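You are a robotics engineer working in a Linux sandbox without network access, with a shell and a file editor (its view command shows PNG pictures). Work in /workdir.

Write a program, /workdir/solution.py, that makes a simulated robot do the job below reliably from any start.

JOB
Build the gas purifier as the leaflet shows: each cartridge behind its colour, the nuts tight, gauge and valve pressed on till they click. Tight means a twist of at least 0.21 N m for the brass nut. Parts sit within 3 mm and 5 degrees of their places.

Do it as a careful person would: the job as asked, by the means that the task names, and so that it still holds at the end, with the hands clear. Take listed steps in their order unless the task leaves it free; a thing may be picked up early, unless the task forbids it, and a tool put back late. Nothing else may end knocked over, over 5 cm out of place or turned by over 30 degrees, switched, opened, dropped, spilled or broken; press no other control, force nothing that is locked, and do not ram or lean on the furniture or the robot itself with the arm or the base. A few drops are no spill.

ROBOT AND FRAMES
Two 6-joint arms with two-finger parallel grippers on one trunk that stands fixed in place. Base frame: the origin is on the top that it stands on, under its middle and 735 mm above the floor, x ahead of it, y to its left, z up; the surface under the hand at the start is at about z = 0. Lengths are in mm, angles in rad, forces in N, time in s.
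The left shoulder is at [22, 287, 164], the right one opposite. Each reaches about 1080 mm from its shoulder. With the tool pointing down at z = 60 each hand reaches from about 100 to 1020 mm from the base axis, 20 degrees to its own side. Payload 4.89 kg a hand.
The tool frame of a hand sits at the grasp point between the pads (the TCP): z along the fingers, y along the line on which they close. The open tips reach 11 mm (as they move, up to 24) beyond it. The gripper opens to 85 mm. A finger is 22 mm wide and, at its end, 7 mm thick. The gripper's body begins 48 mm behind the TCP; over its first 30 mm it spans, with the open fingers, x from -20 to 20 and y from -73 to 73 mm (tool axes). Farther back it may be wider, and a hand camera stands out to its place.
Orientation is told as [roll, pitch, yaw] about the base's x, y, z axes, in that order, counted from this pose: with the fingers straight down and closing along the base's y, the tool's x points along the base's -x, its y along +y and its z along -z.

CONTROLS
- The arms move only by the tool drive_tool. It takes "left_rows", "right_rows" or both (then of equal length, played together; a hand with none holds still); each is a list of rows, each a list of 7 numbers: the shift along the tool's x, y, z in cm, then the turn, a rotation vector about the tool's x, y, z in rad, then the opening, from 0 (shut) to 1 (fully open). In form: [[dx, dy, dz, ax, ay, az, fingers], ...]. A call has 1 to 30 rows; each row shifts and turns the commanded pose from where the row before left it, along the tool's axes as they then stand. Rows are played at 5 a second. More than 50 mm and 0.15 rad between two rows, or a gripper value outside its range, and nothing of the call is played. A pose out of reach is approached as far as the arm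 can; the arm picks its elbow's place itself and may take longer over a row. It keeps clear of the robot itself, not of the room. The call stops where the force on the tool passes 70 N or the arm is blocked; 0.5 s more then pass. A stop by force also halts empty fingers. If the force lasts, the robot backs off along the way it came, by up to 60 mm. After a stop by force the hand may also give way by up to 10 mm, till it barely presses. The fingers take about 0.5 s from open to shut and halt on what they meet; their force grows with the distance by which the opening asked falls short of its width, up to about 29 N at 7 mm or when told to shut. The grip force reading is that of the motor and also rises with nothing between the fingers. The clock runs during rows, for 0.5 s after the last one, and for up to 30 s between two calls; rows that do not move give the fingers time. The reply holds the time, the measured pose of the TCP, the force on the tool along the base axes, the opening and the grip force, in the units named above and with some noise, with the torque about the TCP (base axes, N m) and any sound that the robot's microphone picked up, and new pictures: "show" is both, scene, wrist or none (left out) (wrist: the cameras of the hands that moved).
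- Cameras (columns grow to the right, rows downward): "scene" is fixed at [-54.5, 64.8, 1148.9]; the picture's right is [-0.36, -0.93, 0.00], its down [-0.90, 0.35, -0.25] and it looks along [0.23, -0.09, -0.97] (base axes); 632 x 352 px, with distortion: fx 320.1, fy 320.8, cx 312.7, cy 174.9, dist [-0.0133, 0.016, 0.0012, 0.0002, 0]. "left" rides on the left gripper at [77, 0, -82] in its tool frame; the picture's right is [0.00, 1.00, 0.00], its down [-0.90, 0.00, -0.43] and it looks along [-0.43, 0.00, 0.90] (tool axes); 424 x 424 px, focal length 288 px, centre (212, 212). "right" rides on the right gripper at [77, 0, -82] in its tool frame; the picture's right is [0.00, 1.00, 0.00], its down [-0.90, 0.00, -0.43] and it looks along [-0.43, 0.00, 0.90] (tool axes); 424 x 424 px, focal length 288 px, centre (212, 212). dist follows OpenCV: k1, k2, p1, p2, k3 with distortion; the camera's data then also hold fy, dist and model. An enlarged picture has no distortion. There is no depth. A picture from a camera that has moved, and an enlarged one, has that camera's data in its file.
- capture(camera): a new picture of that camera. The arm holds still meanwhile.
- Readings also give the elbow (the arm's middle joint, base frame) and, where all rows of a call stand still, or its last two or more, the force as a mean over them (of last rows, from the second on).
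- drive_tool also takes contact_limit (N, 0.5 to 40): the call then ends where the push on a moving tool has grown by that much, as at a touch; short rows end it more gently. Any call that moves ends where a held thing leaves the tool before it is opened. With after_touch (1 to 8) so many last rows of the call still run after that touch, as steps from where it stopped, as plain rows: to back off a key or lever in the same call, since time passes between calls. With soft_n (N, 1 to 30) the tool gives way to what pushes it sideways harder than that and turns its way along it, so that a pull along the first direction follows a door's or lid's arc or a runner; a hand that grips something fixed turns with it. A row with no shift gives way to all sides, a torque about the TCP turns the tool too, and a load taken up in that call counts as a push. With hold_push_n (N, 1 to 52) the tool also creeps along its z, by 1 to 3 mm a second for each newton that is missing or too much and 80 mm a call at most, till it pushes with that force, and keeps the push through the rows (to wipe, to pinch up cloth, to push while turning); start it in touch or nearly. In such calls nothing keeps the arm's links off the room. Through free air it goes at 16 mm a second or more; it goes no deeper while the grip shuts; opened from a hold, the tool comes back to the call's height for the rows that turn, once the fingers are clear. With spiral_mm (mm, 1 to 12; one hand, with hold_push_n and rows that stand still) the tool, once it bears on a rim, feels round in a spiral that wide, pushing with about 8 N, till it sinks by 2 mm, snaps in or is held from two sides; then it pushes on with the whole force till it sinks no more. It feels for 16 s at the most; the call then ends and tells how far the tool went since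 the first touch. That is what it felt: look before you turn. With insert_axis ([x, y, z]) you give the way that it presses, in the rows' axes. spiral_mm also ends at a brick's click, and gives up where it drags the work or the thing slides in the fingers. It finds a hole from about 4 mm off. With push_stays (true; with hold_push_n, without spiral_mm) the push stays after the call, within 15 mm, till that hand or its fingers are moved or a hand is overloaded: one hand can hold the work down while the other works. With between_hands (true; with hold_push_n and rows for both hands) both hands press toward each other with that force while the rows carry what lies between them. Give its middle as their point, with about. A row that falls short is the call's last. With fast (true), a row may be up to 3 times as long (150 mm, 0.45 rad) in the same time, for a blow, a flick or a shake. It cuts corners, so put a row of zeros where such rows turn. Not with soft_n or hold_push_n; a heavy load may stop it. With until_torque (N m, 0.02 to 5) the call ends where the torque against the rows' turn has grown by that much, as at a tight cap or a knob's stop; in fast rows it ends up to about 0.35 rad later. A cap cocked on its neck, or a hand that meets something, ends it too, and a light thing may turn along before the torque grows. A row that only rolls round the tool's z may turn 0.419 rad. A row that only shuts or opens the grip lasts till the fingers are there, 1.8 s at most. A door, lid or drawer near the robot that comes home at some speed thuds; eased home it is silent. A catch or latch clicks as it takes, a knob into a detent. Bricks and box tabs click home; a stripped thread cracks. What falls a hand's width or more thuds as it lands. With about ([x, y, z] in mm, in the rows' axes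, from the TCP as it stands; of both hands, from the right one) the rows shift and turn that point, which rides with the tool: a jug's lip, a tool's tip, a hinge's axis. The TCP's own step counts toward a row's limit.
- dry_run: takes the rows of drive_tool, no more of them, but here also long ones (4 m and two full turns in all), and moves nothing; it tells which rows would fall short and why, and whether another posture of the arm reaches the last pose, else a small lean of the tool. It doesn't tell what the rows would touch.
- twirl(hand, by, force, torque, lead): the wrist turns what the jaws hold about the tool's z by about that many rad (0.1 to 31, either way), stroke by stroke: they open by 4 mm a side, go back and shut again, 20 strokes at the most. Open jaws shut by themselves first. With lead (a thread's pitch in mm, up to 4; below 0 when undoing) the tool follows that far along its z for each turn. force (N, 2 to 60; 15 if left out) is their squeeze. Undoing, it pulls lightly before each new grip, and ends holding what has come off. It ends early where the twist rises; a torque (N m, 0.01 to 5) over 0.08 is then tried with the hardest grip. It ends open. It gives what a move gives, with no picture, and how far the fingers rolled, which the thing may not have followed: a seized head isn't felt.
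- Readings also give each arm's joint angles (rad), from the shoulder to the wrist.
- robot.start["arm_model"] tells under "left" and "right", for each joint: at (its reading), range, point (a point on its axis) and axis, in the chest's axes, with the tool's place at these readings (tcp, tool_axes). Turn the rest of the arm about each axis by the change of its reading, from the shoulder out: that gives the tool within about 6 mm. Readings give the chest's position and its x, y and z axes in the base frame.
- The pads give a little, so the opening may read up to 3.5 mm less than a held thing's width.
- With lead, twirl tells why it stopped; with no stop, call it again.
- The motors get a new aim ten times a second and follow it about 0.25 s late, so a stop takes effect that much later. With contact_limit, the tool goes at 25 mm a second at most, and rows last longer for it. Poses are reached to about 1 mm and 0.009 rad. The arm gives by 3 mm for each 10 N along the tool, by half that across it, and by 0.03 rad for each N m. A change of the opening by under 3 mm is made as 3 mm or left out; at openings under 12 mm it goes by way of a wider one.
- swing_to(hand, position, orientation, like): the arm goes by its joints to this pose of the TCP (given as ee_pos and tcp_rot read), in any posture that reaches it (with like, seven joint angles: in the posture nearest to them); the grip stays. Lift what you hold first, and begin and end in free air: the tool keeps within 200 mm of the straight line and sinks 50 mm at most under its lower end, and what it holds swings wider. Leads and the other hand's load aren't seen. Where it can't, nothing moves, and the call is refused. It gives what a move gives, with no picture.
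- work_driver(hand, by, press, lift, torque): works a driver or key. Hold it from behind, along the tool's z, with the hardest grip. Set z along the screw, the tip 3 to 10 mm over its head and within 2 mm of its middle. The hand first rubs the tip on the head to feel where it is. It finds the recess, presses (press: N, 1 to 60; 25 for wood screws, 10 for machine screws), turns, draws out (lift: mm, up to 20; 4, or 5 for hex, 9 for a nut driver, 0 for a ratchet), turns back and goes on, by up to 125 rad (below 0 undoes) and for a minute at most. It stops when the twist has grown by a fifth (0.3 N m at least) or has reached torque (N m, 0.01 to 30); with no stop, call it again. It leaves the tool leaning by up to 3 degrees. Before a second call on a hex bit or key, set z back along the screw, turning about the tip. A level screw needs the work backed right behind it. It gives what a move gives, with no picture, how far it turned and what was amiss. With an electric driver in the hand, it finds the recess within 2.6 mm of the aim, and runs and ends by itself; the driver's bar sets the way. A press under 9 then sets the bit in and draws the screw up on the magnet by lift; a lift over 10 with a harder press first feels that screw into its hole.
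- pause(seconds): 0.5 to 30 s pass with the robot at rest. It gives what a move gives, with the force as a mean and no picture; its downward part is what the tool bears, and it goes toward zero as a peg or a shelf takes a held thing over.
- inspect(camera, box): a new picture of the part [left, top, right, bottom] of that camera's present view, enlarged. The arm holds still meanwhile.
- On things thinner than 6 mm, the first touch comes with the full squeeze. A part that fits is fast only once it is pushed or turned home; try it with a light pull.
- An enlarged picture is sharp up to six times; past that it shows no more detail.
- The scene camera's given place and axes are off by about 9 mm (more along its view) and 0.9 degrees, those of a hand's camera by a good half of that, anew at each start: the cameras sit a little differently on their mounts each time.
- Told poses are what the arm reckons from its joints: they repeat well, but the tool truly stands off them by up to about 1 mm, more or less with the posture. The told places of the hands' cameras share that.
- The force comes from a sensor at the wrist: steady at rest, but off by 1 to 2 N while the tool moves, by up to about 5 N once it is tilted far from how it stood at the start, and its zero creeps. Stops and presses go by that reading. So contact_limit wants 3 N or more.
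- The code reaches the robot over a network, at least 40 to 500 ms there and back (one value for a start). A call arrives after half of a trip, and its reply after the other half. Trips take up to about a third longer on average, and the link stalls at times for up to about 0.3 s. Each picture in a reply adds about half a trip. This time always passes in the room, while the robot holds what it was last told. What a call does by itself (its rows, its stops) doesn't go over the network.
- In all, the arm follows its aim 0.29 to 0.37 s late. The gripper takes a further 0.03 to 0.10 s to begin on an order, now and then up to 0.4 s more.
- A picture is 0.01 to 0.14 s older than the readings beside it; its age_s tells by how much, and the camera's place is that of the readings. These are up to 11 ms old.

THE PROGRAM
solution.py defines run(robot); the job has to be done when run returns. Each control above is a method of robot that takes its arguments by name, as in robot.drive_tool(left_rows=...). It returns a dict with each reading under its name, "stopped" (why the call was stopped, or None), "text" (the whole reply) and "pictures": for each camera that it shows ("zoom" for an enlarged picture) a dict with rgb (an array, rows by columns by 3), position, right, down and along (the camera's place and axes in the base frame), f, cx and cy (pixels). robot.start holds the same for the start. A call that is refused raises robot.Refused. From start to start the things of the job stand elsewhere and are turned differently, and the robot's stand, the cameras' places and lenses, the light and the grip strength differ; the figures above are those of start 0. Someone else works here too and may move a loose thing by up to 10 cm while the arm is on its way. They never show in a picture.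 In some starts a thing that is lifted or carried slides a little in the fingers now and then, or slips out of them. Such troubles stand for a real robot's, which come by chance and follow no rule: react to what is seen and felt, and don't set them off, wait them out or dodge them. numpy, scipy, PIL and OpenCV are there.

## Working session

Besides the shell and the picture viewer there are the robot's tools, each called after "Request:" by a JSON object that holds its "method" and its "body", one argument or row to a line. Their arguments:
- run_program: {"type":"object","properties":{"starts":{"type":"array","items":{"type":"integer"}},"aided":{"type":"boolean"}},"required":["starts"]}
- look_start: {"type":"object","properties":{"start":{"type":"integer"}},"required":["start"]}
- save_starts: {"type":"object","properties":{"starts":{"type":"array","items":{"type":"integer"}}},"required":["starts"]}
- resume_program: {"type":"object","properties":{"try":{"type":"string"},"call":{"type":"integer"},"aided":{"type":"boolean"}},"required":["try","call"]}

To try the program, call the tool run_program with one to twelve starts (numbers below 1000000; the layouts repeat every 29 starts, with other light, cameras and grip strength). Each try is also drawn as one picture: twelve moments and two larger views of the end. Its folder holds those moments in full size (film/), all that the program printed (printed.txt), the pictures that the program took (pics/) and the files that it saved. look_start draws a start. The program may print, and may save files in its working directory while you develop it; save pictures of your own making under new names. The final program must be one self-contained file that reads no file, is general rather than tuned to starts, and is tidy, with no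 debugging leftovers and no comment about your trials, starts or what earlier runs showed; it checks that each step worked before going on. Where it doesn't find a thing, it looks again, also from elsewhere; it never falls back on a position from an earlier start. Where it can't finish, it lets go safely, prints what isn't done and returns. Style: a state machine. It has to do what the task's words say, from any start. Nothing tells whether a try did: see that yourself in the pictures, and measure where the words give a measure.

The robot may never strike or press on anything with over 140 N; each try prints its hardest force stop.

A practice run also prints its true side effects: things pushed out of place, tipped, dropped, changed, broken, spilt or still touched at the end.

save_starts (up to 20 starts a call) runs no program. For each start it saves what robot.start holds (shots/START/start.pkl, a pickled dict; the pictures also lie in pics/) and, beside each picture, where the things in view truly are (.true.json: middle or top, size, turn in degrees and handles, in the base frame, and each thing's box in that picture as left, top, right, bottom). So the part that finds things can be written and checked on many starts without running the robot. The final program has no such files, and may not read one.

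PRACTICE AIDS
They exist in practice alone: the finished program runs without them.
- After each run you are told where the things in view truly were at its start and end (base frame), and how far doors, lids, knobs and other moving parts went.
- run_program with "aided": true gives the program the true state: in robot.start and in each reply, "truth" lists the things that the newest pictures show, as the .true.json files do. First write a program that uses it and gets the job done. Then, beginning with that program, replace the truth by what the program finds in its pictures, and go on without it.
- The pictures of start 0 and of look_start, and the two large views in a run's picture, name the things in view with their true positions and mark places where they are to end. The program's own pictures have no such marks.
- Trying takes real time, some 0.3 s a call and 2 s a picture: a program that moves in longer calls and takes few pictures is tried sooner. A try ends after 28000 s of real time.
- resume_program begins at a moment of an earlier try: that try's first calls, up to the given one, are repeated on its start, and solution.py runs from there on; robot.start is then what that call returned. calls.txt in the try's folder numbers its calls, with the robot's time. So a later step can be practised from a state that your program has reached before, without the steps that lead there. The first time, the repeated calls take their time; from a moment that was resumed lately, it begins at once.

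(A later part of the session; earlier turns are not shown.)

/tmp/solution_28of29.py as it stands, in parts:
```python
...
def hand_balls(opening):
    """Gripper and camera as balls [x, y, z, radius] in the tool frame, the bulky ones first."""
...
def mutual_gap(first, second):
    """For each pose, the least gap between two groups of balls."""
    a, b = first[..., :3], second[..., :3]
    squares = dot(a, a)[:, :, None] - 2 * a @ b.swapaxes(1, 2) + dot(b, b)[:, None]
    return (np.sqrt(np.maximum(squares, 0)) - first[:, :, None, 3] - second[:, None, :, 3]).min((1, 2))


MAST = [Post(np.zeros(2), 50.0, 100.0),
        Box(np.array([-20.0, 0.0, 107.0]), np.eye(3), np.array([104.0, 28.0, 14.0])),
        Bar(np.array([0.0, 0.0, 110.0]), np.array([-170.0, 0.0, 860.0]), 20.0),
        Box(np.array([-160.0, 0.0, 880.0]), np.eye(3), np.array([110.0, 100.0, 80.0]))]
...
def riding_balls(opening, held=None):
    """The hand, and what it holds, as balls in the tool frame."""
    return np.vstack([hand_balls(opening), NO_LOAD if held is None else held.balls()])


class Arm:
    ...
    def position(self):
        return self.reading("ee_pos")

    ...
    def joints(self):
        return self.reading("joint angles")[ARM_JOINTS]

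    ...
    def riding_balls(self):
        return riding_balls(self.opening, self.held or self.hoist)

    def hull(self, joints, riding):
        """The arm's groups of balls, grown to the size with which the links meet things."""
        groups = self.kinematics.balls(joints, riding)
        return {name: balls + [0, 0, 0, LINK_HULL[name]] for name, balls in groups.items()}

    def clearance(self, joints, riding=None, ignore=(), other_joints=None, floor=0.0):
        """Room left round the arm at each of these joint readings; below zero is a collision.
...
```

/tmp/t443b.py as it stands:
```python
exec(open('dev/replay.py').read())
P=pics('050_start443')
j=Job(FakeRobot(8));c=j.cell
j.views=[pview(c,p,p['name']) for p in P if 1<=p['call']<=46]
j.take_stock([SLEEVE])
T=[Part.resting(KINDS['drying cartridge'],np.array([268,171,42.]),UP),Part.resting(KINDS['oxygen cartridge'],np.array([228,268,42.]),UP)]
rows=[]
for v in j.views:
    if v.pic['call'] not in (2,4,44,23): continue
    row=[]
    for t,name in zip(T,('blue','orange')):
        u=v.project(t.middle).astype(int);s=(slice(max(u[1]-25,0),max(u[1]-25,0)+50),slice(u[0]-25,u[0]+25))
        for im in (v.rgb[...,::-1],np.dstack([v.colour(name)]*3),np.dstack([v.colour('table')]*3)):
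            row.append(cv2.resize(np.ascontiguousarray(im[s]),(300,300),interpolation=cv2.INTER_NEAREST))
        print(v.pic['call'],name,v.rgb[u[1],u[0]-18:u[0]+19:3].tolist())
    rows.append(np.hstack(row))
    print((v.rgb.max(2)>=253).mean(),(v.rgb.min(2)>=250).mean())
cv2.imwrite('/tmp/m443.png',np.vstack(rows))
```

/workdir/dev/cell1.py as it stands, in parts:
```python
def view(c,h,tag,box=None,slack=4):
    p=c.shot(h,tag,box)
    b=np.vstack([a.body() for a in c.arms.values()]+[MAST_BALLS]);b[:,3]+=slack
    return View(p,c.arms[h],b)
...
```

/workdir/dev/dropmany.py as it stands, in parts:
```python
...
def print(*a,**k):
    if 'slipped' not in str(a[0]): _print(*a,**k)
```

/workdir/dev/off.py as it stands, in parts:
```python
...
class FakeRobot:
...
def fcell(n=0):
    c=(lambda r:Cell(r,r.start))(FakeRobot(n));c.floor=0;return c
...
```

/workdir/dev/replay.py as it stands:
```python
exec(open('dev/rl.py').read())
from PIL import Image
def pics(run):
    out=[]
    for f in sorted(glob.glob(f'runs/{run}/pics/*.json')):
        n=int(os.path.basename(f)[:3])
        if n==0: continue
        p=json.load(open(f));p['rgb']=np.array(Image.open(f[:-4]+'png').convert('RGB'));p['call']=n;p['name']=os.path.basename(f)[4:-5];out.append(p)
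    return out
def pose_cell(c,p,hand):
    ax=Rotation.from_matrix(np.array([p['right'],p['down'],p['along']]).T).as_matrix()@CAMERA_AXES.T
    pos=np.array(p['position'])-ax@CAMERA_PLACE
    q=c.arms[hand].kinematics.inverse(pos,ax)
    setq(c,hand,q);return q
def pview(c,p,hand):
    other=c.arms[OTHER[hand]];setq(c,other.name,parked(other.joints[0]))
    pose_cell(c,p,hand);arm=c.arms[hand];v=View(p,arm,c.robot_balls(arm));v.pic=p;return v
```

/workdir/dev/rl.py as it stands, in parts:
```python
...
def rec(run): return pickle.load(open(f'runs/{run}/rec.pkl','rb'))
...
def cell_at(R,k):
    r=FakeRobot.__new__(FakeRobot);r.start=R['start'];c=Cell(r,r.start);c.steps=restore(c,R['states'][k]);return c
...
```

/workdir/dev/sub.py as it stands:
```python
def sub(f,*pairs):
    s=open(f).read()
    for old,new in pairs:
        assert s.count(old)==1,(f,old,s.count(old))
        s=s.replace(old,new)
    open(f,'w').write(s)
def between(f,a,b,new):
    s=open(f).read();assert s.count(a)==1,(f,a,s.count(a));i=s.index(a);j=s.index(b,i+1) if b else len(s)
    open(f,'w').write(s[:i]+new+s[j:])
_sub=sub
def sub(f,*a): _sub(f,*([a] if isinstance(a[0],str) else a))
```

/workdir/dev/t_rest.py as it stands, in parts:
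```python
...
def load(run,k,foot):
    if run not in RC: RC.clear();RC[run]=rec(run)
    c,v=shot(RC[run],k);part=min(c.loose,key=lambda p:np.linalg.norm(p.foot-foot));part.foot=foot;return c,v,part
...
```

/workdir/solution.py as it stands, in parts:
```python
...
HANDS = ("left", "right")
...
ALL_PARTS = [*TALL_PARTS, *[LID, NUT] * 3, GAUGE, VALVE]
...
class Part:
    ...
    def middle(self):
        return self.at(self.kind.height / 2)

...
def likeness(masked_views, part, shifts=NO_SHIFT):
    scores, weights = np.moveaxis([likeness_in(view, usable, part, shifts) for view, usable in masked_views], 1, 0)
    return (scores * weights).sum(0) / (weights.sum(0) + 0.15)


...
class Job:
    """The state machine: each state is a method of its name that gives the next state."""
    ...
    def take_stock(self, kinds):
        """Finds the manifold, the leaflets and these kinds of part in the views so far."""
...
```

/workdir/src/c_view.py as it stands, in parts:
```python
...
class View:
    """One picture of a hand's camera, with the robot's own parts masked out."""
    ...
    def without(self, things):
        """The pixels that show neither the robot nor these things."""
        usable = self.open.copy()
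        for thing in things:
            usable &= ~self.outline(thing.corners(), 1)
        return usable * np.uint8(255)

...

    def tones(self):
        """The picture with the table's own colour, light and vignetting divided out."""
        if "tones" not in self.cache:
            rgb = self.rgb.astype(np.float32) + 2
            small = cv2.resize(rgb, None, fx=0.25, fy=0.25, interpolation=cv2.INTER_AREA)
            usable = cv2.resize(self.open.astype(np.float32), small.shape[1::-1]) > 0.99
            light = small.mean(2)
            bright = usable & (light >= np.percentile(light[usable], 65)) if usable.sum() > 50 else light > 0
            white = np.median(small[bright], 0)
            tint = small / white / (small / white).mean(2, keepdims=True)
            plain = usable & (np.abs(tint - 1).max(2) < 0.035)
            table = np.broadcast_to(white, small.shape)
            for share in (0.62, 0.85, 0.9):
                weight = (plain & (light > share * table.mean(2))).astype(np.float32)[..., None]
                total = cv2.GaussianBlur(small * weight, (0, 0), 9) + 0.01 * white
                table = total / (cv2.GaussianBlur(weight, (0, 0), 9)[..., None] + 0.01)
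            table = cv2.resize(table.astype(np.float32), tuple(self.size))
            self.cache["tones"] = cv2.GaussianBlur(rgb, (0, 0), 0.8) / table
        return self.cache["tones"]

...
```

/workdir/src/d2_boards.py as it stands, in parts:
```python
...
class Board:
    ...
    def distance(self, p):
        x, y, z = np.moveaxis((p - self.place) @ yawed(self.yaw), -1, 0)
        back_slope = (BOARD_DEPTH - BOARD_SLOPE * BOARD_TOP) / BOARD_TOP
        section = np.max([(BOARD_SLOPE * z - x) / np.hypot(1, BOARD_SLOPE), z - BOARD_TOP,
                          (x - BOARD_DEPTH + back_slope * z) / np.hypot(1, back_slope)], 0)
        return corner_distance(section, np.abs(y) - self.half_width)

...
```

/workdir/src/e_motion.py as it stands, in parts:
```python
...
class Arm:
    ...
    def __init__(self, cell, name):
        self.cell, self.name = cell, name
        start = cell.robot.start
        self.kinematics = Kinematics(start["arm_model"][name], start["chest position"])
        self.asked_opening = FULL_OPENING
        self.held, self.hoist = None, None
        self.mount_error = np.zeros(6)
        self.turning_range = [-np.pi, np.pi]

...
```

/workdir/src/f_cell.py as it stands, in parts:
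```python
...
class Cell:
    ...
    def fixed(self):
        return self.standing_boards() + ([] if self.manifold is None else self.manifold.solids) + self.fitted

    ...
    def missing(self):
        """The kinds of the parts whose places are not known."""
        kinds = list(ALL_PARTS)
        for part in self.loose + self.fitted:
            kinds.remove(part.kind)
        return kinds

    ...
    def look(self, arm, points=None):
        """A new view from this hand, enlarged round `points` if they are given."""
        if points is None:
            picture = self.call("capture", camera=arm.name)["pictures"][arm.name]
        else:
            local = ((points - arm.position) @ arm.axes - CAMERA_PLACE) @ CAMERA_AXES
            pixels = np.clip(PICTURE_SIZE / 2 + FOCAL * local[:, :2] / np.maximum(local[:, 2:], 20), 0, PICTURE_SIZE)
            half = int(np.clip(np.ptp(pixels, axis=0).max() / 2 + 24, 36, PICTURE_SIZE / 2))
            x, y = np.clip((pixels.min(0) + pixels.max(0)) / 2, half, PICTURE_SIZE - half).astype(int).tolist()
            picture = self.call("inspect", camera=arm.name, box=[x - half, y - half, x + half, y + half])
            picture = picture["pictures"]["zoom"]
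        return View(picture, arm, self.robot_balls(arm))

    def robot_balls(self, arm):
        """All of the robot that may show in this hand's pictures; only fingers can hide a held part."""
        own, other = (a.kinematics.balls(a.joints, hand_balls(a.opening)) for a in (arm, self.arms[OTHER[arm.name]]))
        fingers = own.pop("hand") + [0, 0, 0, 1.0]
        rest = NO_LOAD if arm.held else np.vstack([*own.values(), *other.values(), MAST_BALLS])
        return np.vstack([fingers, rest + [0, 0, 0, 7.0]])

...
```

```bash
cd /workdir && cp -r src /tmp/src_bak_8 && cp solution.py /tmp/solution_18of19.py && python3 - <<'E'
exec(open('dev/sub.py').read())
sub('src/c_view.py',
('''    def tones(self):
        """The picture with the table's own colour, light and vignetting divided out."""
        if "tones" not in self.cache:
            rgb = self.rgb.astype(np.float32) + 2
''','''    def cast(self):
        """The camera's colour cast, as the brightest pixels show it that are not burnt out."""
        rgb = cv2.blur(self.rgb, (4, 4))[self.open] + 2.0
        rgb = rgb[rgb.max(1) < 252]
        white = np.median(rgb[rgb.max(1) >= np.percentile(rgb.max(1), 88)], 0)
        return white / white.min()

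    def restored(self):
        """The picture with its burnt-out greys raised to the camera's cast."""
        grey = self.rgb.min(2, keepdims=True) * np.median(self.arm.casts, 0)
        return (self.rgb + np.maximum(grey - 255, 0)).astype(np.float32)

    def tones(self):
        """The picture with the table's own colour, light and vignetting divided out."""
        if "tones" not in self.cache:
            rgb = self.restored() + 2
'''))
sub('src/e_motion.py',
('''        self.mount_error = np.zeros(6)
''','''        self.mount_error, self.casts = np.zeros(6), [np.ones(3)]
'''))
sub('src/f_cell.py',
('''        return View(picture, arm, self.robot_balls(arm))
''','''        view = View(picture, arm, self.robot_balls(arm))
        if points is None:
            arm.casts.append(view.cast())
        return view
'''))
E
python3 - <<'E'
s=open('/workdir/dev/replay.py').read()
s=s.replace("v.pic=p;return v","v.pic=p\n    if p['name']!='zoom' and hasattr(v,'cast'): arm.casts.append(v.cast())\n    return v")
open('/workdir/dev/replay.py','w').write(s)
E
cat > /tmp/t443c.py <<'E'
exec(open('dev/replay.py').read())
P=pics('050_start443')
for lo,hi in ((1,46),(198,237)):
    j=Job(FakeRobot(8));c=j.cell
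    j.views=[pview(c,p,p['name']) for p in P if lo<=p['call']<=hi]
    j.take_stock(ALL_PARTS)
    print('missing',[k.name for k in c.missing()])
    for h in HANDS: print(h,np.round(c.arms[h].casts,3).tolist())
    mv=[(v,v.without(c.fixed())) for v in j.views]
    for p in c.loose: print('  ',p.kind.name,p.middle.round(),p.axis.round(1),likeness(mv,p).round(2))
E
python3 /tmp/t443c.py; python3 /tmp/t443b.py >/dev/null
```

```text
missing []
left [[1.0, 1.0, 1.0], [1.0, 1.052, 1.083], [1.0, 1.053, 1.088], [1.0, 1.049, 1.088], [1.0, 1.053, 1.088], [1.0, 1.038, 1.055], [1.0, 1.052, 1.083], [1.0, 1.052, 1.092], [1.0, 1.053, 1.088]]
right [[1.0, 1.0, 1.0], [1.0, 1.028, 1.042], [1.0, 1.034, 1.048], [1.0, 1.03, 1.042], [1.0, 1.036, 1.058], [1.0, 1.032, 1.041], [1.0, 1.035, 1.056], [1.0, 1.032, 1.059], [1.0, 1.03, 1.051], [1.0, 1.034, 1.052], [1.0, 1.03, 1.052]]
   brass nut [ 379. -328.    8.] [0. 0. 1.] [0.89]
   brass nut [ 251. -345.    8.] [0. 0. 1.] [0.89]
   carbon cartridge [170.   4.  42.] [0. 0. 1.] [0.84]
   lid [135. -72.  10.] [0. 0. 1.] [0.85]
   lid [ 522. -291.   10.] [0. 0. 1.] [0.85]
   lid [ 169. -551.   10.] [0. 0. 1.] [0.83]
   oxygen cartridge [226. 270.  42.] [0. 0. 1.] [0.79]
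   sleeve [110.  92.  50.] [0. 0. 1.] [0.85]
   sleeve [266. 351.  50.] [0. 0. 1.] [0.83]
   brass nut [ 121. -291.    8.] [0. 0. 1.] [0.82]
   drying cartridge [266. 170.  42.] [0. 0. 1.] [0.75]
   relief valve [ 372. -430.   20.] [0. 0. 1.] [0.78]
   sleeve [341.  70.  50.] [0. 0. 1.] [0.82]
   gauge [ 416. -267.   18.] [0. 0. 1.] [0.69]
missing []
left [[1.0, 1.0, 1.0], [1.0, 1.048, 1.079], [1.0, 1.048, 1.083], [1.0, 1.043, 1.069], [1.0, 1.052, 1.087], [1.0, 1.043, 1.06], [1.0, 1.048, 1.083], [1.0, 1.048, 1.083], [1.0, 1.048, 1.087]]
right [[1.0, 1.0, 1.0], [1.0, 1.035, 1.053], [1.0, 1.03, 1.047], [1.0, 1.027, 1.045], [1.0, 1.034, 1.051], [1.0, 1.034, 1.051], [1.0, 1.034, 1.051], [1.0, 1.031, 1.053], [1.0, 1.036, 1.058], [1.0, 1.034, 1.056], [1.0, 1.03, 1.051]]
   brass nut [ 379. -328.    8.] [0. 0. 1.] [0.88]
   lid [ 169. -551.   10.] [0. 0. 1.] [0.86]
   lid [135. -72.  10.] [0. 0. 1.] [0.84]
   carbon cartridge [170.   4.  42.] [0. 0. 1.] [0.82]
   lid [ 521. -289.   10.] [0. 0. 1.] [0.85]
   sleeve [110.  93.  50.] [0. 0. 1.] [0.86]
   sleeve [268. 350.  50.] [0. 0. 1.] [0.81]
   brass nut [ 251. -345.    8.] [0. 0. 1.] [0.82]
   brass nut [ 120. -291.    8.] [0. 0. 1.] [0.81]
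   oxygen cartridge [226. 268.  42.] [0. 0. 1.] [0.78]
   sleeve [341.  70.  50.] [0. 0. 1.] [0.83]
   drying cartridge [266. 170.  42.] [0. 0. 1.] [0.76]
   relief valve [ 370. -430.   20.] [0. 0. 1.] [0.74]
   gauge [ 416. -266.   18.] [0. 0. 1.] [0.63]
```

View /tmp/m443.png

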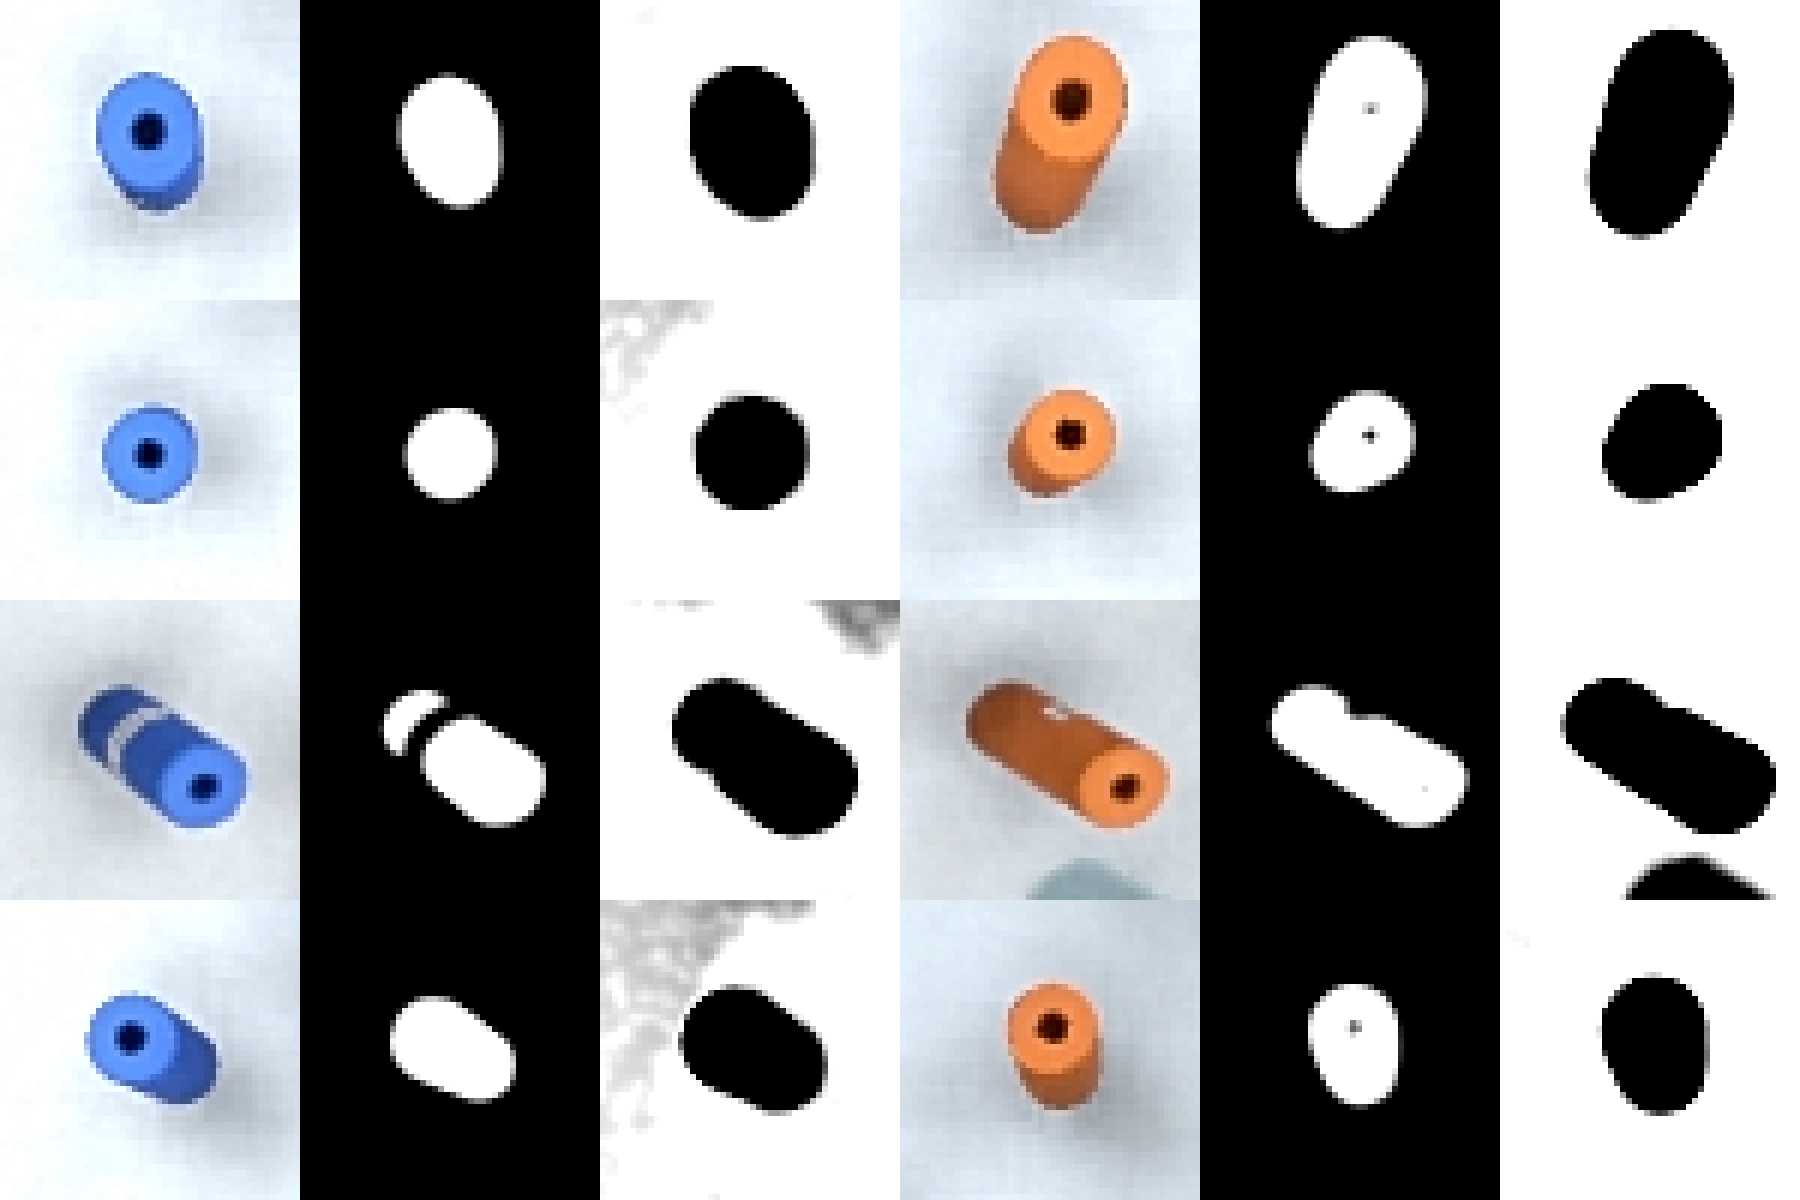

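```bash
cd /workdir && python3 - <<'E'
import pickle,numpy as np
R=pickle.load(open('/tmp/tint.pkl','rb'))
L=[]
for run,out in R:
    for h in('left','right'):
        o=[x for x in out if x[0]==h][:9]
        L.append(np.median([x[3].mean() for x in o]))
print(np.sort(L).round().astype(int))
E
cat > dev/t_glare.py <<'E'
exec(open('dev/replay.py').read())
from multiprocessing import Pool
cv2.setNumThreads(1)
def survey_pics(run):
    out=[]
    for p in pics(run):
        if p['name']=='zoom' or p['call']>70: break
        out.append(p)
    last=max(i for i,p in enumerate(out) if p['name']=='left')
    return out[:last+1]
def regain(P,level,c):
    Q=[]
    for h in HANDS:
        W=[]
        for p in P:
            if p['name']==h:
                s=p['rgb'][::4,::4].reshape(-1,3).astype(float);l=s.mean(1);W.append(np.median(s[l>=np.percentile(l,72)],0))
        g=level*np.array([1-c,1,1+c])/np.median(W,0)
        for p in P:
            if p['name']==h: p['g']=g
    return [dict(p,rgb=np.clip(p['rgb']*p['g']+0.5,0,255).astype(np.uint8)) for p in P]
def stock(n,P):
    j=Job(FakeRobot(n%29));c=j.cell
    j.views=[pview(c,p,p['name']) for p in P];j.take_stock(ALL_PARTS);return j,c
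def one(run):
    n=int(run.split('start')[1]);P=survey_pics(run);j0,c0=stock(n,P);s=f"{run} base missing {[k.name for k in c0.missing()]}\n"
    for level,cast in CONDS:
        j,c=stock(n,regain(P,level,cast));mv=[(v,v.without(c.fixed())) for v in j.views]
        wrong=[(p.kind.name,p.middle.round().tolist(),p.axis.round(1).tolist()) for p in c.loose if not any(q.kind is p.kind and np.linalg.norm(q.middle-p.middle)<10 and abs(q.axis@p.axis)>.8 for q in c0.loose)]
        lk={}
        for q in c0.loose: lk[q.kind.name[:4]]=min(lk.get(q.kind.name[:4],9),round(float(likeness(mv,q)[0]),2))
        s+=f"   {level} {cast:+.2f} man {c.manifold and (c.manifold.values-c0.manifold.values).round(1)} boards {len(c.boards)}/{len(c0.boards)} missing {[k.name for k in c.missing()]} wrong {wrong} {dict(sorted(lk.items()))}\n"
    return s
CONDS=eval(sys.argv[1])
if __name__=='__main__':
    with Pool(2) as p:
        for s in p.imap(one,sys.argv[2:]): print(s,end='',flush=True)
E
OMP_NUM_THREADS=1 OPENBLAS_NUM_THREADS=1 timeout 570 python3 dev/t_glare.py "[(275,0.06),(275,-0.06)]" 044_start400 044_start403 044_start406 045_start412 045_start417 046_start422
```

```text
[171 186 186 188 189 189 190 190 191 191 191 192 192 193 193 194 194 195
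 195 195 195 195 196 196 196 197 197 197 198 199 199 199 200 201 201 201
 201 201 202 203 204 204 204 205 205 205 207 207 207 207 207 208 208 208
 210 210 210 210 211 213 213 213 213 213 215 215 216 216 217 218 218 218
 219 219 219 220 220 220 220 221 222 222 223 223 223 224 225 225 227 227
 227 229 230 230 230 233 234 237 239 242 243 247 256 257]
044_start400 base missing []
   275 +0.06 man [-0.  0. -0.] boards 1/1 missing ['gauge'] wrong [] {'bras': 0.69, 'carb': 0.84, 'dryi': 0.72, 'gaug': 0.28, 'lid': 0.72, 'oxyg': 0.81, 'reli': 0.61, 'slee': 0.7}
   275 -0.06 man [-0.   0.1 -0. ] boards 1/1 missing ['sleeve', 'sleeve', 'gauge'] wrong [] {'bras': 0.72, 'carb': 0.87, 'dryi': 0.76, 'gaug': 0.33, 'lid': 0.74, 'oxyg': 0.7, 'reli': 0.62, 'slee': 0.62}
044_start403 base missing []
   275 +0.06 man [-0.1 -0.1  0. ] boards 1/1 missing ['gauge'] wrong [] {'bras': 0.81, 'carb': 0.85, 'dryi': 0.68, 'gaug': 0.43, 'lid': 0.85, 'oxyg': 0.78, 'reli': 0.71, 'slee': 0.64}
   275 -0.06 man [-0.1 -0.1  0. ] boards 1/1 missing ['sleeve', 'gauge'] wrong [] {'bras': 0.81, 'carb': 0.85, 'dryi': 0.69, 'gaug': 0.42, 'lid': 0.85, 'oxyg': 0.74, 'reli': 0.71, 'slee': 0.55}
044_start406 base missing []
   275 +0.06 man [ 0. -0.  0.] boards 1/1 missing ['gauge'] wrong [] {'bras': 0.6, 'carb': 0.85, 'dryi': 0.79, 'gaug': 0.26, 'lid': 0.83, 'oxyg': 0.81, 'reli': 0.73, 'slee': 0.8}
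   275 -0.06 man [ 0. -0.  0.] boards 1/1 missing ['gauge'] wrong [] {'bras': 0.58, 'carb': 0.85, 'dryi': 0.8, 'gaug': 0.25, 'lid': 0.83, 'oxyg': 0.81, 'reli': 0.74, 'slee': 0.74}
045_start412 base missing []
   275 +0.06 man [-0.  0. -0.] boards 1/1 missing ['gauge'] wrong [] {'bras': 0.82, 'carb': 0.84, 'dryi': 0.67, 'gaug': 0.36, 'lid': 0.85, 'oxyg': 0.78, 'reli': 0.71, 'slee': 0.66}
   275 -0.06 man [ 0.  0. -0.] boards 1/1 missing ['sleeve', 'gauge'] wrong [] {'bras': 0.83, 'carb': 0.86, 'dryi': 0.72, 'gaug': 0.36, 'lid': 0.86, 'oxyg': 0.72, 'reli': 0.71, 'slee': 0.58}
045_start417 base missing []
   275 +0.06 man [ 0.  0. -0.] boards 1/1 missing ['gauge'] wrong [] {'bras': 0.87, 'carb': 0.85, 'dryi': 0.66, 'gaug': 0.31, 'lid': 0.86, 'oxyg': 0.8, 'reli': 0.77, 'slee': 0.66}
   275 -0.06 man [ 0.1  0.1 -0. ] boards 1/1 missing ['sleeve', 'gauge'] wrong [] {'bras': 0.88, 'carb': 0.86, 'dryi': 0.76, 'gaug': 0.3, 'lid': 0.86, 'oxyg': 0.66, 'reli': 0.76, 'slee': 0.55}
046_start422 base missing []
   275 +0.06 man [0.1 0.  0. ] boards 1/1 missing ['gauge'] wrong [] {'bras': 0.83, 'carb': 0.87, 'dryi': 0.74, 'gaug': 0.23, 'lid': 0.87, 'oxyg': 0.78, 'reli': 0.77, 'slee': 0.74}
   275 -0.06 man [0.1 0.  0. ] boards 1/1 missing ['sleeve', 'gauge'] wrong [] {'bras': 0.86, 'carb': 0.89, 'dryi': 0.77, 'gaug': 0.29, 'lid': 0.89, 'oxyg': 0.75, 'reli': 0.78, 'slee': 0.67}
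```

```bash
cd /workdir && cat dev/rec.py dev/full.py
```

```text
import pickle,time,traceback,resource
SHOTS=[];TAG=[''];NC=[0];TRUTH={};STATES=[]
_log=open('log.txt','w')
def LOG(*a): print(*a,file=_log,flush=True)
def R(x,n=1): return np.round(np.array(x,float),n).tolist()
_call=Cell.call
def _rec(s,name,**kw):
    r=_call(s,name,**kw);NC[0]+=1
    ex=[l for l in r['text'].split('\n') if not l.startswith(('t:','left_','right_','chest','truth','taken','head pan','hardest','stops so','stopped')) and 'joints allow' not in l]
    if name in('capture','inspect'):
        p=dict(list(r['pictures'].values())[0]);arm=s.arms[kw['camera']]
        p.update(tag=TAG[0],call=NC[0],cam=kw['camera'],read={k:v for k,v in s.readings.items() if k.startswith(('left','right'))},truth=r.get('truth'),t=s.readings['t'],err=arm.mount_error.copy(),held=arm.held and (arm.held.kind.name,arm.held.foot.copy(),arm.held.axis.copy()))
        p['rgb']=cv2.imencode('.png',np.asarray(p['rgb'],np.uint8))[1]
        SHOTS.append(p);TRUTH['last']=r.get('truth')
    elif ex or (r['stopped'] and 'as much as was asked' not in r['stopped']): LOG('    ',NC[0],name,r.get('t'),(r['stopped'] or '')[:160],ex)
    return r
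Cell.call=_rec
def P(p): return None if p is None else f"{p.kind.name.split()[0] if p.kind.name.split()[0] not in('brass','relief') else p.kind.name.split()[1]}{R(p.foot)}{'' if p.axis[2]>.9999 else R(p.axis,3)}"
def snapshot(j):
    c=j.cell;m=c.manifold;pp=lambda L:[(p.kind.name,p.foot.copy(),p.axis.copy()) for p in L]
    return dict(call=NC[0],read={k:v for k,v in c.readings.items() if k.startswith(('left','right','t')) and k not in('text','truth')},loose=pp(c.loose),fitted=pp(c.fitted),lost=pp(c.lost),boards=[dict(vars(b)) for b in c.boards],man=m and (m.values.copy(),{h:v.copy() for h,v in m.by_hand.items()}),
      err={h:a.mount_error.copy() for h,a in c.arms.items()},work=list(c.work_places),outposts=list(c.outposts),bare=None if c.bare_table is None else c.bare_table.astype(np.float16),steps=j.steps and [[(s.kind.name,s.spot,s.done) for s in st] for st in j.steps],shunned=list(j.shunned),floor=c.floor)
def _wrap(name):
    f=getattr(Job,name)
    def g(j):
        TAG[0]=name;t=time.process_time();n=NC[0];t0=j.cell.readings['t'];ns=len(SHOTS);nl=len(j.cell.loose)
        if name=='choose': STATES.append(snapshot(j))
        try: r=f(j)
        except Trouble as e:
            LOG(f'{n} t{t0:.0f} {name} TROUBLE {e}');raise
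        c=j.cell;pl=j.plan;x=''
        if name=='survey': x=f"views {len(j.views)} man {R(c.manifold.values,2)} boards {[(R(b.place[:2],0),R(b.yaw,2)) for b in c.boards]} "+' '.join(P(p) for p in c.loose)+f' missing {[k.name for k in c.missing()]}'
        if name=='look_round': x=f"boards {[(R(b.place[:2],0),R(b.yaw,2),R(b.half_width)) for b in c.boards]}"
        if name=='calibrate': x=f"{[R(v,3) for v in c.manifold.by_hand.values()]} {[s.kind.name for s in j.steps[0]]}"
        if name in('search','scan'): x=f"target {R(j.searched[-1],0)} guesses {[P(g) for g in j.guesses]} missing {[k.name for k in c.missing()]}"
        if name=='examine': x=f"found {P(c.loose[-1])} {near_truth(c.loose[-1])}" if len(c.loose)>nl else f'dismissed {P(j.dismissed[-1][0])} {near_truth(j.dismissed[-1][0])}'
        if name=='choose' and pl: x=f"#{len(STATES)-1} {P(pl.part)} {pl.arm.name} park {pl.parking[0]:.2f} pick z{R(pl.pick.axes[:,2],2)} r{pl.pick.room:.0f}/{pl.place.room:.0f} -> {pl.seat.spot if pl.seat else P(pl.hold.out_of(pl.place.position,pl.place.axes))}"
        if name=='approach': x=P(pl.part)+(f' lost {[P(p) for p in c.lost]}' if r is State.CHOOSE else '')
        if name in('grasp','carry'): x=f"{P(pl.arm.held)} open {pl.arm.opening:.1f}"
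        if name in('lower','press','thread'): x=f"{P(pl.arm.carried())} F{R(pl.arm.reading('force'))}"
        LOG(f'{n} t{t0:.0f} s{ns} {name}>{r.name} cpu{time.process_time()-t:.0f} {x}');return r
    setattr(Job,name,g)
for _s in State:
    if _s is not State.DONE: _wrap(_s.name.lower())
def near_truth(p):
    T=[t for t in TRUTH.get('last') or [] if p.kind.name.split()[-1] in t['name'] and 'centre' in t]
    t=min(T,key=lambda t:np.linalg.norm(np.array(t['centre'])-p.middle),default=None)
    return '' if t is None else f"err {R(p.middle-t['centre'])} tilt {t.get('tilt')}"
_fp=fit_part;SH=[0]
def fit_part(*a):
    r=_fp(*a);SH[0]=r[1];return r
def _logged(name):
    f=globals()[name]
    def g(view,part,*a):
        r=f(view,part,*a);LOG('      ',f's{len(SHOTS)-1}',name,'None' if r is None else f"d{R(r.foot-part.foot)} ax{R(r.axis-part.axis,3)}",f'sh{SH[0]:.2f}',near_truth(part),'|',near_truth(r) if r else '');return r
    globals()[name]=g
for _n in('measure_resting','measure_seated'): _logged(_n)
_gm=Grip.measure
def _m(g,v):
    r=_gm(g,v);a,b=g.held.out_of(v.tool_place,v.tool_axes),r and r.out_of(v.tool_place,v.tool_axes)
    LOG('      ',f's{len(SHOTS)-1}','measure_held','None' if r is None else f"d{R(b.middle-a.middle)} ax{R(b.axis-a.axis,3)}",'sh1.0',near_truth(a),'|',near_truth(b) if r else '');return r
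Grip.measure=_m
_feel=Arm.feel
def _f(a,*k):
    r=_feel(a,*k)
    if a.held: LOG('       feel',r,P(a.carried()),R(a.reading('force')))
    return r
Arm.feel=_f
_run=run
def run(robot):
    try: _run(robot)
    except Exception: print(traceback.format_exc()[-1500:]);LOG(traceback.format_exc())
    finally: LOG('rss',resource.getrusage(0).ru_maxrss//1024,'cpu',int(time.process_time()));pickle.dump(dict(shots=SHOTS,states=STATES,start={k:v for k,v in robot.start.items() if k not in('pictures',)}),open('rec.pkl','wb'))
```

```bash
cd /workdir && cat > solution.py <<'E'
def run(robot):
    print(robot.start["text"])
    print(robot.start["stopped"])
E
```

```text
(no output)
```

Request:
{"method": "resume_program", "body": {
  "try": "050_start443",
  "call": 66
}}

```text
start 443: the program ran to its end; ended at 147 s after 0 calls; force stops 0; side effects: none; picture: runs/051_start443/film.png
truly, at the start (base frame, mm): drying cartridge middle [268.0, 171.0, 42.0], turned 11.0 degrees; column sleeve middle [343.0, 70.0, 50.0], turned 79.0 degrees; column lid middle [525.0, -289.0, 11.0], turned -87.0 degrees; oxygen cartridge middle [228.0, 268.0, 42.0], turned -104.0 degrees; column sleeve middle [113.0, 93.0, 50.0], turned 37.0 degrees; column lid middle [135.0, -72.0, 11.0], turned -47.0 degrees; carbon cartridge middle [172.0, 4.0, 42.0], turned 89.0 degrees; column sleeve middle [269.0, 350.0, 50.0], turned -52.0 degrees; column lid middle [169.0, -552.0, 11.0], turned -139.0 degrees; brass nut middle [252.0, -345.0, 9.0], turned -54.0 degrees; brass nut middle [380.0, -327.0, 9.0], turned 76.0 degrees; pressure gauge middle [420.0, -267.0, 18.0], turned 48.0 degrees; relief valve middle [373.0, -429.0, 20.0], turned -100.0 degrees; purifier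 leaflet middle [573.0, 10.0, 133.0], turned -86.0 degrees; pellet case middle [620.0, -520.0, 9.0], turned -8.0 degrees; brown sample box lid flap middle [704.0, -570.0, 2.0], turned to 0.0 degrees (shut 90.0, open 0.0)
truly, at the end (base frame, mm): drying cartridge middle [268.0, 171.0, 42.0], turned 11.0 degrees; column sleeve middle [343.0, 70.0, 50.0], turned 79.0 degrees; column lid middle [525.0, -289.0, 11.0], turned -87.0 degrees; oxygen cartridge middle [228.0, 268.0, 42.0], turned -104.0 degrees; column sleeve middle [113.0, 93.0, 50.0], turned 37.0 degrees; column lid middle [135.0, -72.0, 11.0], turned -47.0 degrees; carbon cartridge middle [172.0, 4.0, 42.0], turned 89.0 degrees; column sleeve middle [269.0, 350.0, 50.0], turned -52.0 degrees; column lid middle [169.0, -552.0, 11.0], turned -139.0 degrees; brass nut middle [122.0, -290.0, 9.0], turned -99.0 degrees; brass nut middle [252.0, -345.0, 9.0], turned -54.0 degrees; brass nut middle [380.0, -327.0, 9.0], turned 76.0 degrees; pressure gauge middle [420.0, -267.0, 18.0], turned 48.0 degrees; relief valve middle [373.0, -429.0, 20.0], turned -100.0 degrees
truly, parts that move: brown sample box lid flap turns from 90 (shut) to 0 (open) degrees: 0 at the start, 0 to 0 on the way, 0 at the end; brown sample box right lid wing turns from 90 (shut) to 0 (open) degrees: 0 at the start, 0 to 0 on the way, 0 at the end
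t: 147.3
left_ee_pos: [366.5, 503.4, 690.7]
left_tcp_rot: [0.0, 0.0, 0.696]
left_force: [-0.6, -0.9, 0.2]
left_wrist_torque: [0.12, -0.08, 0.0]
left_opening: 85.2
left_finger_force: 0.0
left_joint angles: [-0.702, 0.0, 0.0, 0.501, 0.501, 1.571, -0.005]
left_elbow: [64.1, 415.0, 589.1]
right_ee_pos: [-25.3, -82.0, 283.7]
right_tcp_rot: [-0.007, 0.203, -2.557]
right_force: [0.0, 0.3, 0.5]
right_wrist_torque: [-0.06, 0.01, -0.01]
right_opening: 85.2
right_finger_force: 0.1
right_joint angles: [1.541, -0.445, 0.0, 2.115, 1.794, 1.731, -2.196]
right_elbow: [48.0, -602.9, 548.1]
right hand out of reach, approached as far as the arm can: row 1 (row 1: the arm would meet the robot's body; short by 35.0 mm and 0.0 rad)
right joints allow a turn about the tool's z of: [0.0, -0.873]
chest position: [-0.0, 0.1, 163.9]
chest axes: [[1.0, 0.0, 0.0], [0.0, 1.0, 0.0], [0.0, 0.0, 1.0]]
None
```

```bash
cd /workdir && cat > /tmp/mast.py <<'E'
exec(open('dev/replay.py').read())
c=fcell(8);a=c.arms['right']
def gaps(q):
    g=a.hull(np.array([q]),hand_balls(85))
    out={}
    for n,b in g.items():
        b=b[0]
        d=np.array([t.distance(b[:,:3])-b[:,3] for t in MAST]);i,k=np.unravel_index(d.argmin(),d.shape)
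        out[n]=(int(i),int(k),round(d.min()))
    return out
q=np.array([1.541,-0.445,2.115,1.794,1.731,-2.196]);print(gaps(q),a.clearance(q))
for dr in(-0.873,-.4,0.05,.2): print(dr,gaps(q+np.eye(6)[5]*dr))
P={p['call']:p for p in pics('050_start443')}
for n in (73,77,107):
    q=pose_cell(c,P[n],'right');print(n,q.round(2),a.position.round(),gaps(q))
E
python3 /tmp/mast.py; grep -l "falls short\|would meet the robot" runs/*/log.txt runs/*/printed.txt 2>/dev/null | tail -30; grep -h "would meet the robot" runs/0[34]*/log.txt | cut -c1-260 | tail -20
```

```text
{'post': (0, 5, 288), 'shoulder': (0, 1, 291), 'upper': (0, 0, 299), 'fore': (2, 10, 179), 'wrist': (2, 12, 34), 'hand': (2, 5, 7)} [6.66619289]
-0.873 {'post': (0, 5, 288), 'shoulder': (0, 1, 291), 'upper': (0, 0, 299), 'fore': (2, 10, 179), 'wrist': (2, 12, 34), 'hand': (2, 2, -14)}
-0.4 {'post': (0, 5, 288), 'shoulder': (0, 1, 291), 'upper': (0, 0, 299), 'fore': (2, 10, 179), 'wrist': (2, 12, 34), 'hand': (2, 2, 25)}
0.05 {'post': (0, 5, 288), 'shoulder': (0, 1, 291), 'upper': (0, 0, 299), 'fore': (2, 10, 179), 'wrist': (2, 12, 34), 'hand': (2, 5, 4)}
0.2 {'post': (0, 5, 288), 'shoulder': (0, 1, 291), 'upper': (0, 0, 299), 'fore': (2, 10, 179), 'wrist': (2, 12, 34), 'hand': (2, 5, -1)}
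73 [ 0.71  0.21  1.9   2.12  1.12 -1.53] [302. 108. 164.] {'post': (0, 5, 288), 'shoulder': (0, 4, 192), 'upper': (2, 13, 167), 'fore': (3, 0, 321), 'wrist': (2, 5, 267), 'hand': (1, 26, 186)}
77 [ 1.65 -0.42  2.37  2.12  1.78 -2.3 ] [-50. -97. 192.] {'post': (0, 5, 288), 'shoulder': (0, 0, 296), 'upper': (0, 0, 313), 'fore': (2, 10, 173), 'wrist': (2, 12, 61), 'hand': (2, 2, 20)}
107 [ 2.04 -0.42  2.37  1.55  1.94  2.43] [ -70. -268.  160.] {'post': (0, 5, 288), 'shoulder': (0, 0, 315), 'upper': (0, 0, 361), 'fore': (2, 10, 177), 'wrist': (2, 0, 181), 'hand': (2, 11, 174)}
runs/024_start19/log.txt
runs/024_start22/log.txt
runs/041_start226/log.txt
runs/041_start255/log.txt
runs/041_start284/log.txt
runs/048_start427/log.txt
runs/017_start2/printed.txt
runs/041_start226/printed.txt
runs/041_start255/printed.txt
runs/041_start284/printed.txt
runs/048_start427/printed.txt
runs/050_start443/printed.txt
runs/051_start443/printed.txt
     112 drive_tool 353.5  ["right hand out of reach, approached as far as the arm can: row 2 (row 2: the arm would meet the robot's body; short by 18.0 mm and 0.052 rad)"]
```

```bash
cd /workdir && for r in 041_start226 041_start255 041_start284 048_start427; do echo == $r; grep -n -B4 "falls short" runs/$r/log.txt | cut -c1-250 | head -14; done; grep -h "out of reach" runs/0[34]*/log.txt | sed 's/.*(row [0-9]*: //; s/;.*//' | sort | uniq -c
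```

```text
== 041_start226
253-538 t1359 s129 release>VERIFY cpu0 
254-       s129 measure_seated d[-0.2, -0.0, -0.1] ax[0.0, 0.0, 0.0] sh0.96 err [-0.7, -0.0, -1.3] tilt 0 | err [-0.9, -0.0, -1.4] tilt 0
255-540 t1362 s129 verify>CHOOSE cpu0 
256-542 t1363 s130 choose>RETURN_LEAFLET cpu0 
257:542 t1363 return_leaflet TROUBLE the left arm falls short of its aim
258-545 t1370 s130 recover>CHOOSE cpu0 
259-545 t1370 s130 choose>RETURN_LEAFLET cpu0 
260:545 t1370 return_leaflet TROUBLE the left arm falls short of its aim
== 041_start255
230-504 t1373 s118 release>VERIFY cpu0 
231-       s118 measure_seated d[-0.5, -0.2, 0.6] ax[0.0, 0.0, 0.0] sh0.97 err [-0.4, -0.0, -1.3] tilt 0 | err [-0.8, -0.2, -0.8] tilt 0
232-506 t1375 s118 verify>CHOOSE cpu0 
233-508 t1377 s119 choose>RETURN_LEAFLET cpu0 
234:508 t1377 return_leaflet TROUBLE the left arm falls short of its aim
== 041_start284
177-264 t538 s74 choose>APPROACH cpu0 #32 lid[905.2, 404.2, 0.0] left park -0.55 pick z[0.0, 0.48, -0.88] r40/31 -> (0.0, 0.0)
178-264 t538 approach TROUBLE the right arm finds no free way
179-264 t538 s74 recover>CHOOSE cpu0 
180-265 t540 s74 choose>WITHDRAW cpu0 
181:265 t540 return_leaflet TROUBLE the left arm falls short of its aim
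== 048_start427
27-     95 drive_tool 332.3  ['right hand out of reach, approached as far as the arm can: row 1 (row 1: the arm would meet the other arm; short by 5.0 mm and 0.0 rad)']
28-     96 drive_tool 333.3  ['right hand out of reach, approached as far as the arm can: row 1 (row 1: the arm would meet the other arm; short by 23.0 mm and 0.017 rad)']
29-     97 drive_tool 334.6  ['right hand out of reach, approached as far as the arm can: row 1 (row 1: the arm would meet the other arm; short by 5.0 mm and 0.0 rad)']
30-     98 drive_tool 335.5  ['right hand out of reach, approached as far as the arm can: row 1 (row 1: the arm would meet the other arm; short by 23.0 mm and 0.017 rad)']
31:92 t328 search TROUBLE the right arm falls short of its aim
--
36-     101 drive_tool 339.8  ['right hand out of reach, approached as far as the arm can: row 1 (row 1: the arm would meet the other arm; short by 5.0 mm and 0.0 rad)']
37-     102 drive_tool 341.0  ['right hand out of reach, approached as far as the arm can: row 1 (row 1: the arm would meet the other arm; short by 23.0 mm and 0.017 rad)']
38-     103 drive_tool 342.2  ['right hand out of reach, approached as far as the arm can: row 1 (row 1: the arm would meet the other arm; short by 5.0 mm and 0.0 rad)']
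39-     104 drive_tool 343.2  ['right hand out of reach, approached as far as the arm can: row 1 (row 1: the arm would meet the other arm; short by 23.0 mm and 0.017 rad)']
40:98 t336 search TROUBLE the right arm falls short of its aim
--
45-     107 drive_tool 347.5  ['right hand out of reach, approached as far as the arm can: row 1 (row 1: the arm would meet the other arm; short by 5.0 mm and 0.0 rad)']
46-     108 drive_tool 348.5  ['right hand out of reach, approached as far as the arm can: row 1 (row 1: the arm would meet the other arm; short by 23.0 mm and 0.017 rad)']
     21 the arm would meet the other arm
      1 the arm would meet the robot's body
```

```bash
cd /workdir && sed -n 18,75p runs/048_start427/log.txt | grep -v "row 1 (row 1" | cut -c1-200; cat > /tmp/oa.py <<'E'
exec(open('dev/replay.py').read())
R=rec('048_start427')
for k,s in enumerate(R['states']):
    if 90<=s['call']<=135:
        c=cell_at(R,k);a=c.arms['right'];o=c.arms['left']
        g=a.hull(a.joints[None],a.riding_balls());h=o.hull(o.joints[None],o.riding_balls())
        L=sorted((round(float(mutual_gap(g[n],h[m])[0])),n,m) for n in g for m in h)[:3]
        print(s['call'],a.joints.round(2),o.joints.round(2),a.clearance(a.joints).round(),L)
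E
python3 /tmp/oa.py
```

```text
84 t289 s33 search>CHOOSE cpu6 target [0.0, -64.0, 25.0] guesses [] missing ['drying cartridge', 'carbon cartridge', 'sleeve']
86 t303 s34 choose>SEARCH cpu0 
86 t303 s34 search>EXAMINE cpu1 target [0.0, 320.0, 25.0] guesses ['carbon[-79.5, 248.5, 0.0]'] missing ['drying cartridge', 'carbon cartridge', 'sleeve']
     92 drive_tool 328.1  ['right hand out of reach, approached as far as the arm can: row 17 (row 17: the arm would meet the other arm; short by 12.0 mm and 0.0 rad)']
88 t314 examine TROUBLE the right arm finds no free way
92 t328 s36 recover>CHOOSE cpu0 
92 t328 s36 choose>SEARCH cpu0 
92 t328 search TROUBLE the right arm falls short of its aim
98 t336 s36 recover>CHOOSE cpu0 
98 t336 s36 choose>SEARCH cpu0 
98 t336 search TROUBLE the right arm falls short of its aim
104 t343 s36 recover>CHOOSE cpu0 
104 t343 s36 choose>SEARCH cpu0 
104 t343 search TROUBLE the right arm falls short of its aim
110 t351 s36 recover>CHOOSE cpu0 
110 t351 s36 choose>SEARCH cpu0 
     112 drive_tool 353.5  ["right hand out of reach, approached as far as the arm can: row 2 (row 2: the arm would meet the robot's body; short by 18.0 mm and 0.052 rad)"]
110 t351 s36 search>EXAMINE cpu7 target [704.0, 288.0, 25.0] guesses ['carbon[806.8, 645.4, 15.0][-0.924, 0.383, 0.0]'] missing ['drying cartridge', 'carbon cartridge', 'sleeve']
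115 t363 s37 examine>CHOOSE cpu3 dismissed carbon[806.8, 645.4, 15.0][-0.924, 0.383, 0.0] err [471.0, 64.5, -27.0] tilt 0
122 t396 s39 choose>SCAN cpu0 
122 t396 s39 scan>CHOOSE cpu10 target [280.0, 129.0, 30.0] guesses [] missing ['drying cartridge', 'carbon cartridge', 'sleeve']
128 t410 s42 choose>SEARCH cpu0 
128 t410 s42 search>EXAMINE cpu7 target [704.0, 32.0, 25.0] guesses ['carbon[951.5, 762.0, 15.0][1.0, 0.0, 0.0]'] missing ['drying cartridge', 'carbon cartridge', 'sleeve']
130 t426 s43 examine>CHOOSE cpu6 dismissed carbon[951.5, 762.0, 15.0][1.0, 0.0, 0.0] err [696.5, 165.0, -27.0] tilt 0
139 t460 s46 choose>SEARCH cpu0 
139 t460 s46 search>CHOOSE cpu7 target [64.0, 576.0, 25.0] guesses [] missing ['drying cartridge', 'carbon cartridge', 'sleeve']
143 t476 s47 choose>SEARCH cpu0 
143 t476 s47 search>CHOOSE cpu8 target [320.0, 768.0, 25.0] guesses [] missing ['drying cartridge', 'carbon cartridge', 'sleeve']
147 t494 s48 choose>SEARCH cpu0 
147 t494 s48 search>CHOOSE cpu7 target [0.0, -320.0, 25.0] guesses [] missing ['drying cartridge', 'carbon cartridge', 'sleeve']
149 t509 s49 choose>SEARCH cpu0 
149 t509 s49 search>CHOOSE cpu7 target [640.0, -96.0, 25.0] guesses [] missing ['drying cartridge', 'carbon cartridge', 'sleeve']
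151 t522 s50 choose>SEARCH cpu0 
151 t522 s50 search>CHOOSE cpu8 target [352.0, 544.0, 25.0] guesses [] missing ['drying cartridge', 'carbon cartridge', 'sleeve']
153 t532 s51 choose>SEARCH cpu0 
153 t532 s51 search>EXAMINE cpu1 target [864.0, -160.0, 25.0] guesses ['sleeve[766.8, 44.0, 0.0]'] missing ['drying cartridge', 'carbon cartridge', 'sleeve']
155 t546 s52 examine>CHOOSE cpu9 dismissed sleeve[766.8, 44.0, 0.0] err [344.8, -205.0, 0.0] tilt 0
164 t582 s55 choose>SEARCH cpu0 
164 t582 s55 search>CHOOSE cpu9 target [704.0, 544.0, 25.0] guesses [] missing ['drying cartridge', 'carbon cartridge', 'sleeve']
92 [ 1.49  0.14  1.26  1.48  1.55 -0.01] [0.1  0.   0.5  0.5  1.57 0.  ] [9.] [(9, 'wrist', 'upper'), (20, 'hand', 'upper'), (101, 'fore', 'upper')]
98 [ 1.49  0.14  1.26  1.48  1.54 -0.01] [0.09 0.   0.5  0.5  1.57 0.  ] [10.] [(10, 'wrist', 'upper'), (20, 'hand', 'upper'), (102, 'fore', 'upper')]
104 [ 1.49  0.14  1.26  1.48  1.54 -0.01] [0.09 0.   0.5  0.5  1.57 0.  ] [10.] [(10, 'wrist', 'upper'), (20, 'hand', 'upper'), (102, 'fore', 'upper')]
110 [ 1.49  0.14  1.26  1.48  1.54 -0.01] [0.09 0.   0.5  0.5  1.57 0.  ] [10.] [(10, 'wrist', 'upper'), (20, 'hand', 'upper'), (102, 'fore', 'upper')]
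122 [ 0.8  -0.01  0.53  0.52  1.57  0.01] [0.1  0.   0.5  0.5  1.57 0.  ] [40.] [(276, 'hand', 'upper'), (298, 'wrist', 'wrist'), (304, 'hand', 'hand')]
128 [ 1.19  0.26  1.63  1.99  1.89 -1.9 ] [0.1  0.   0.5  0.5  1.57 0.  ] [21.] [(21, 'wrist', 'upper'), (61, 'hand', 'upper'), (116, 'hand', 'shoulder')]
```

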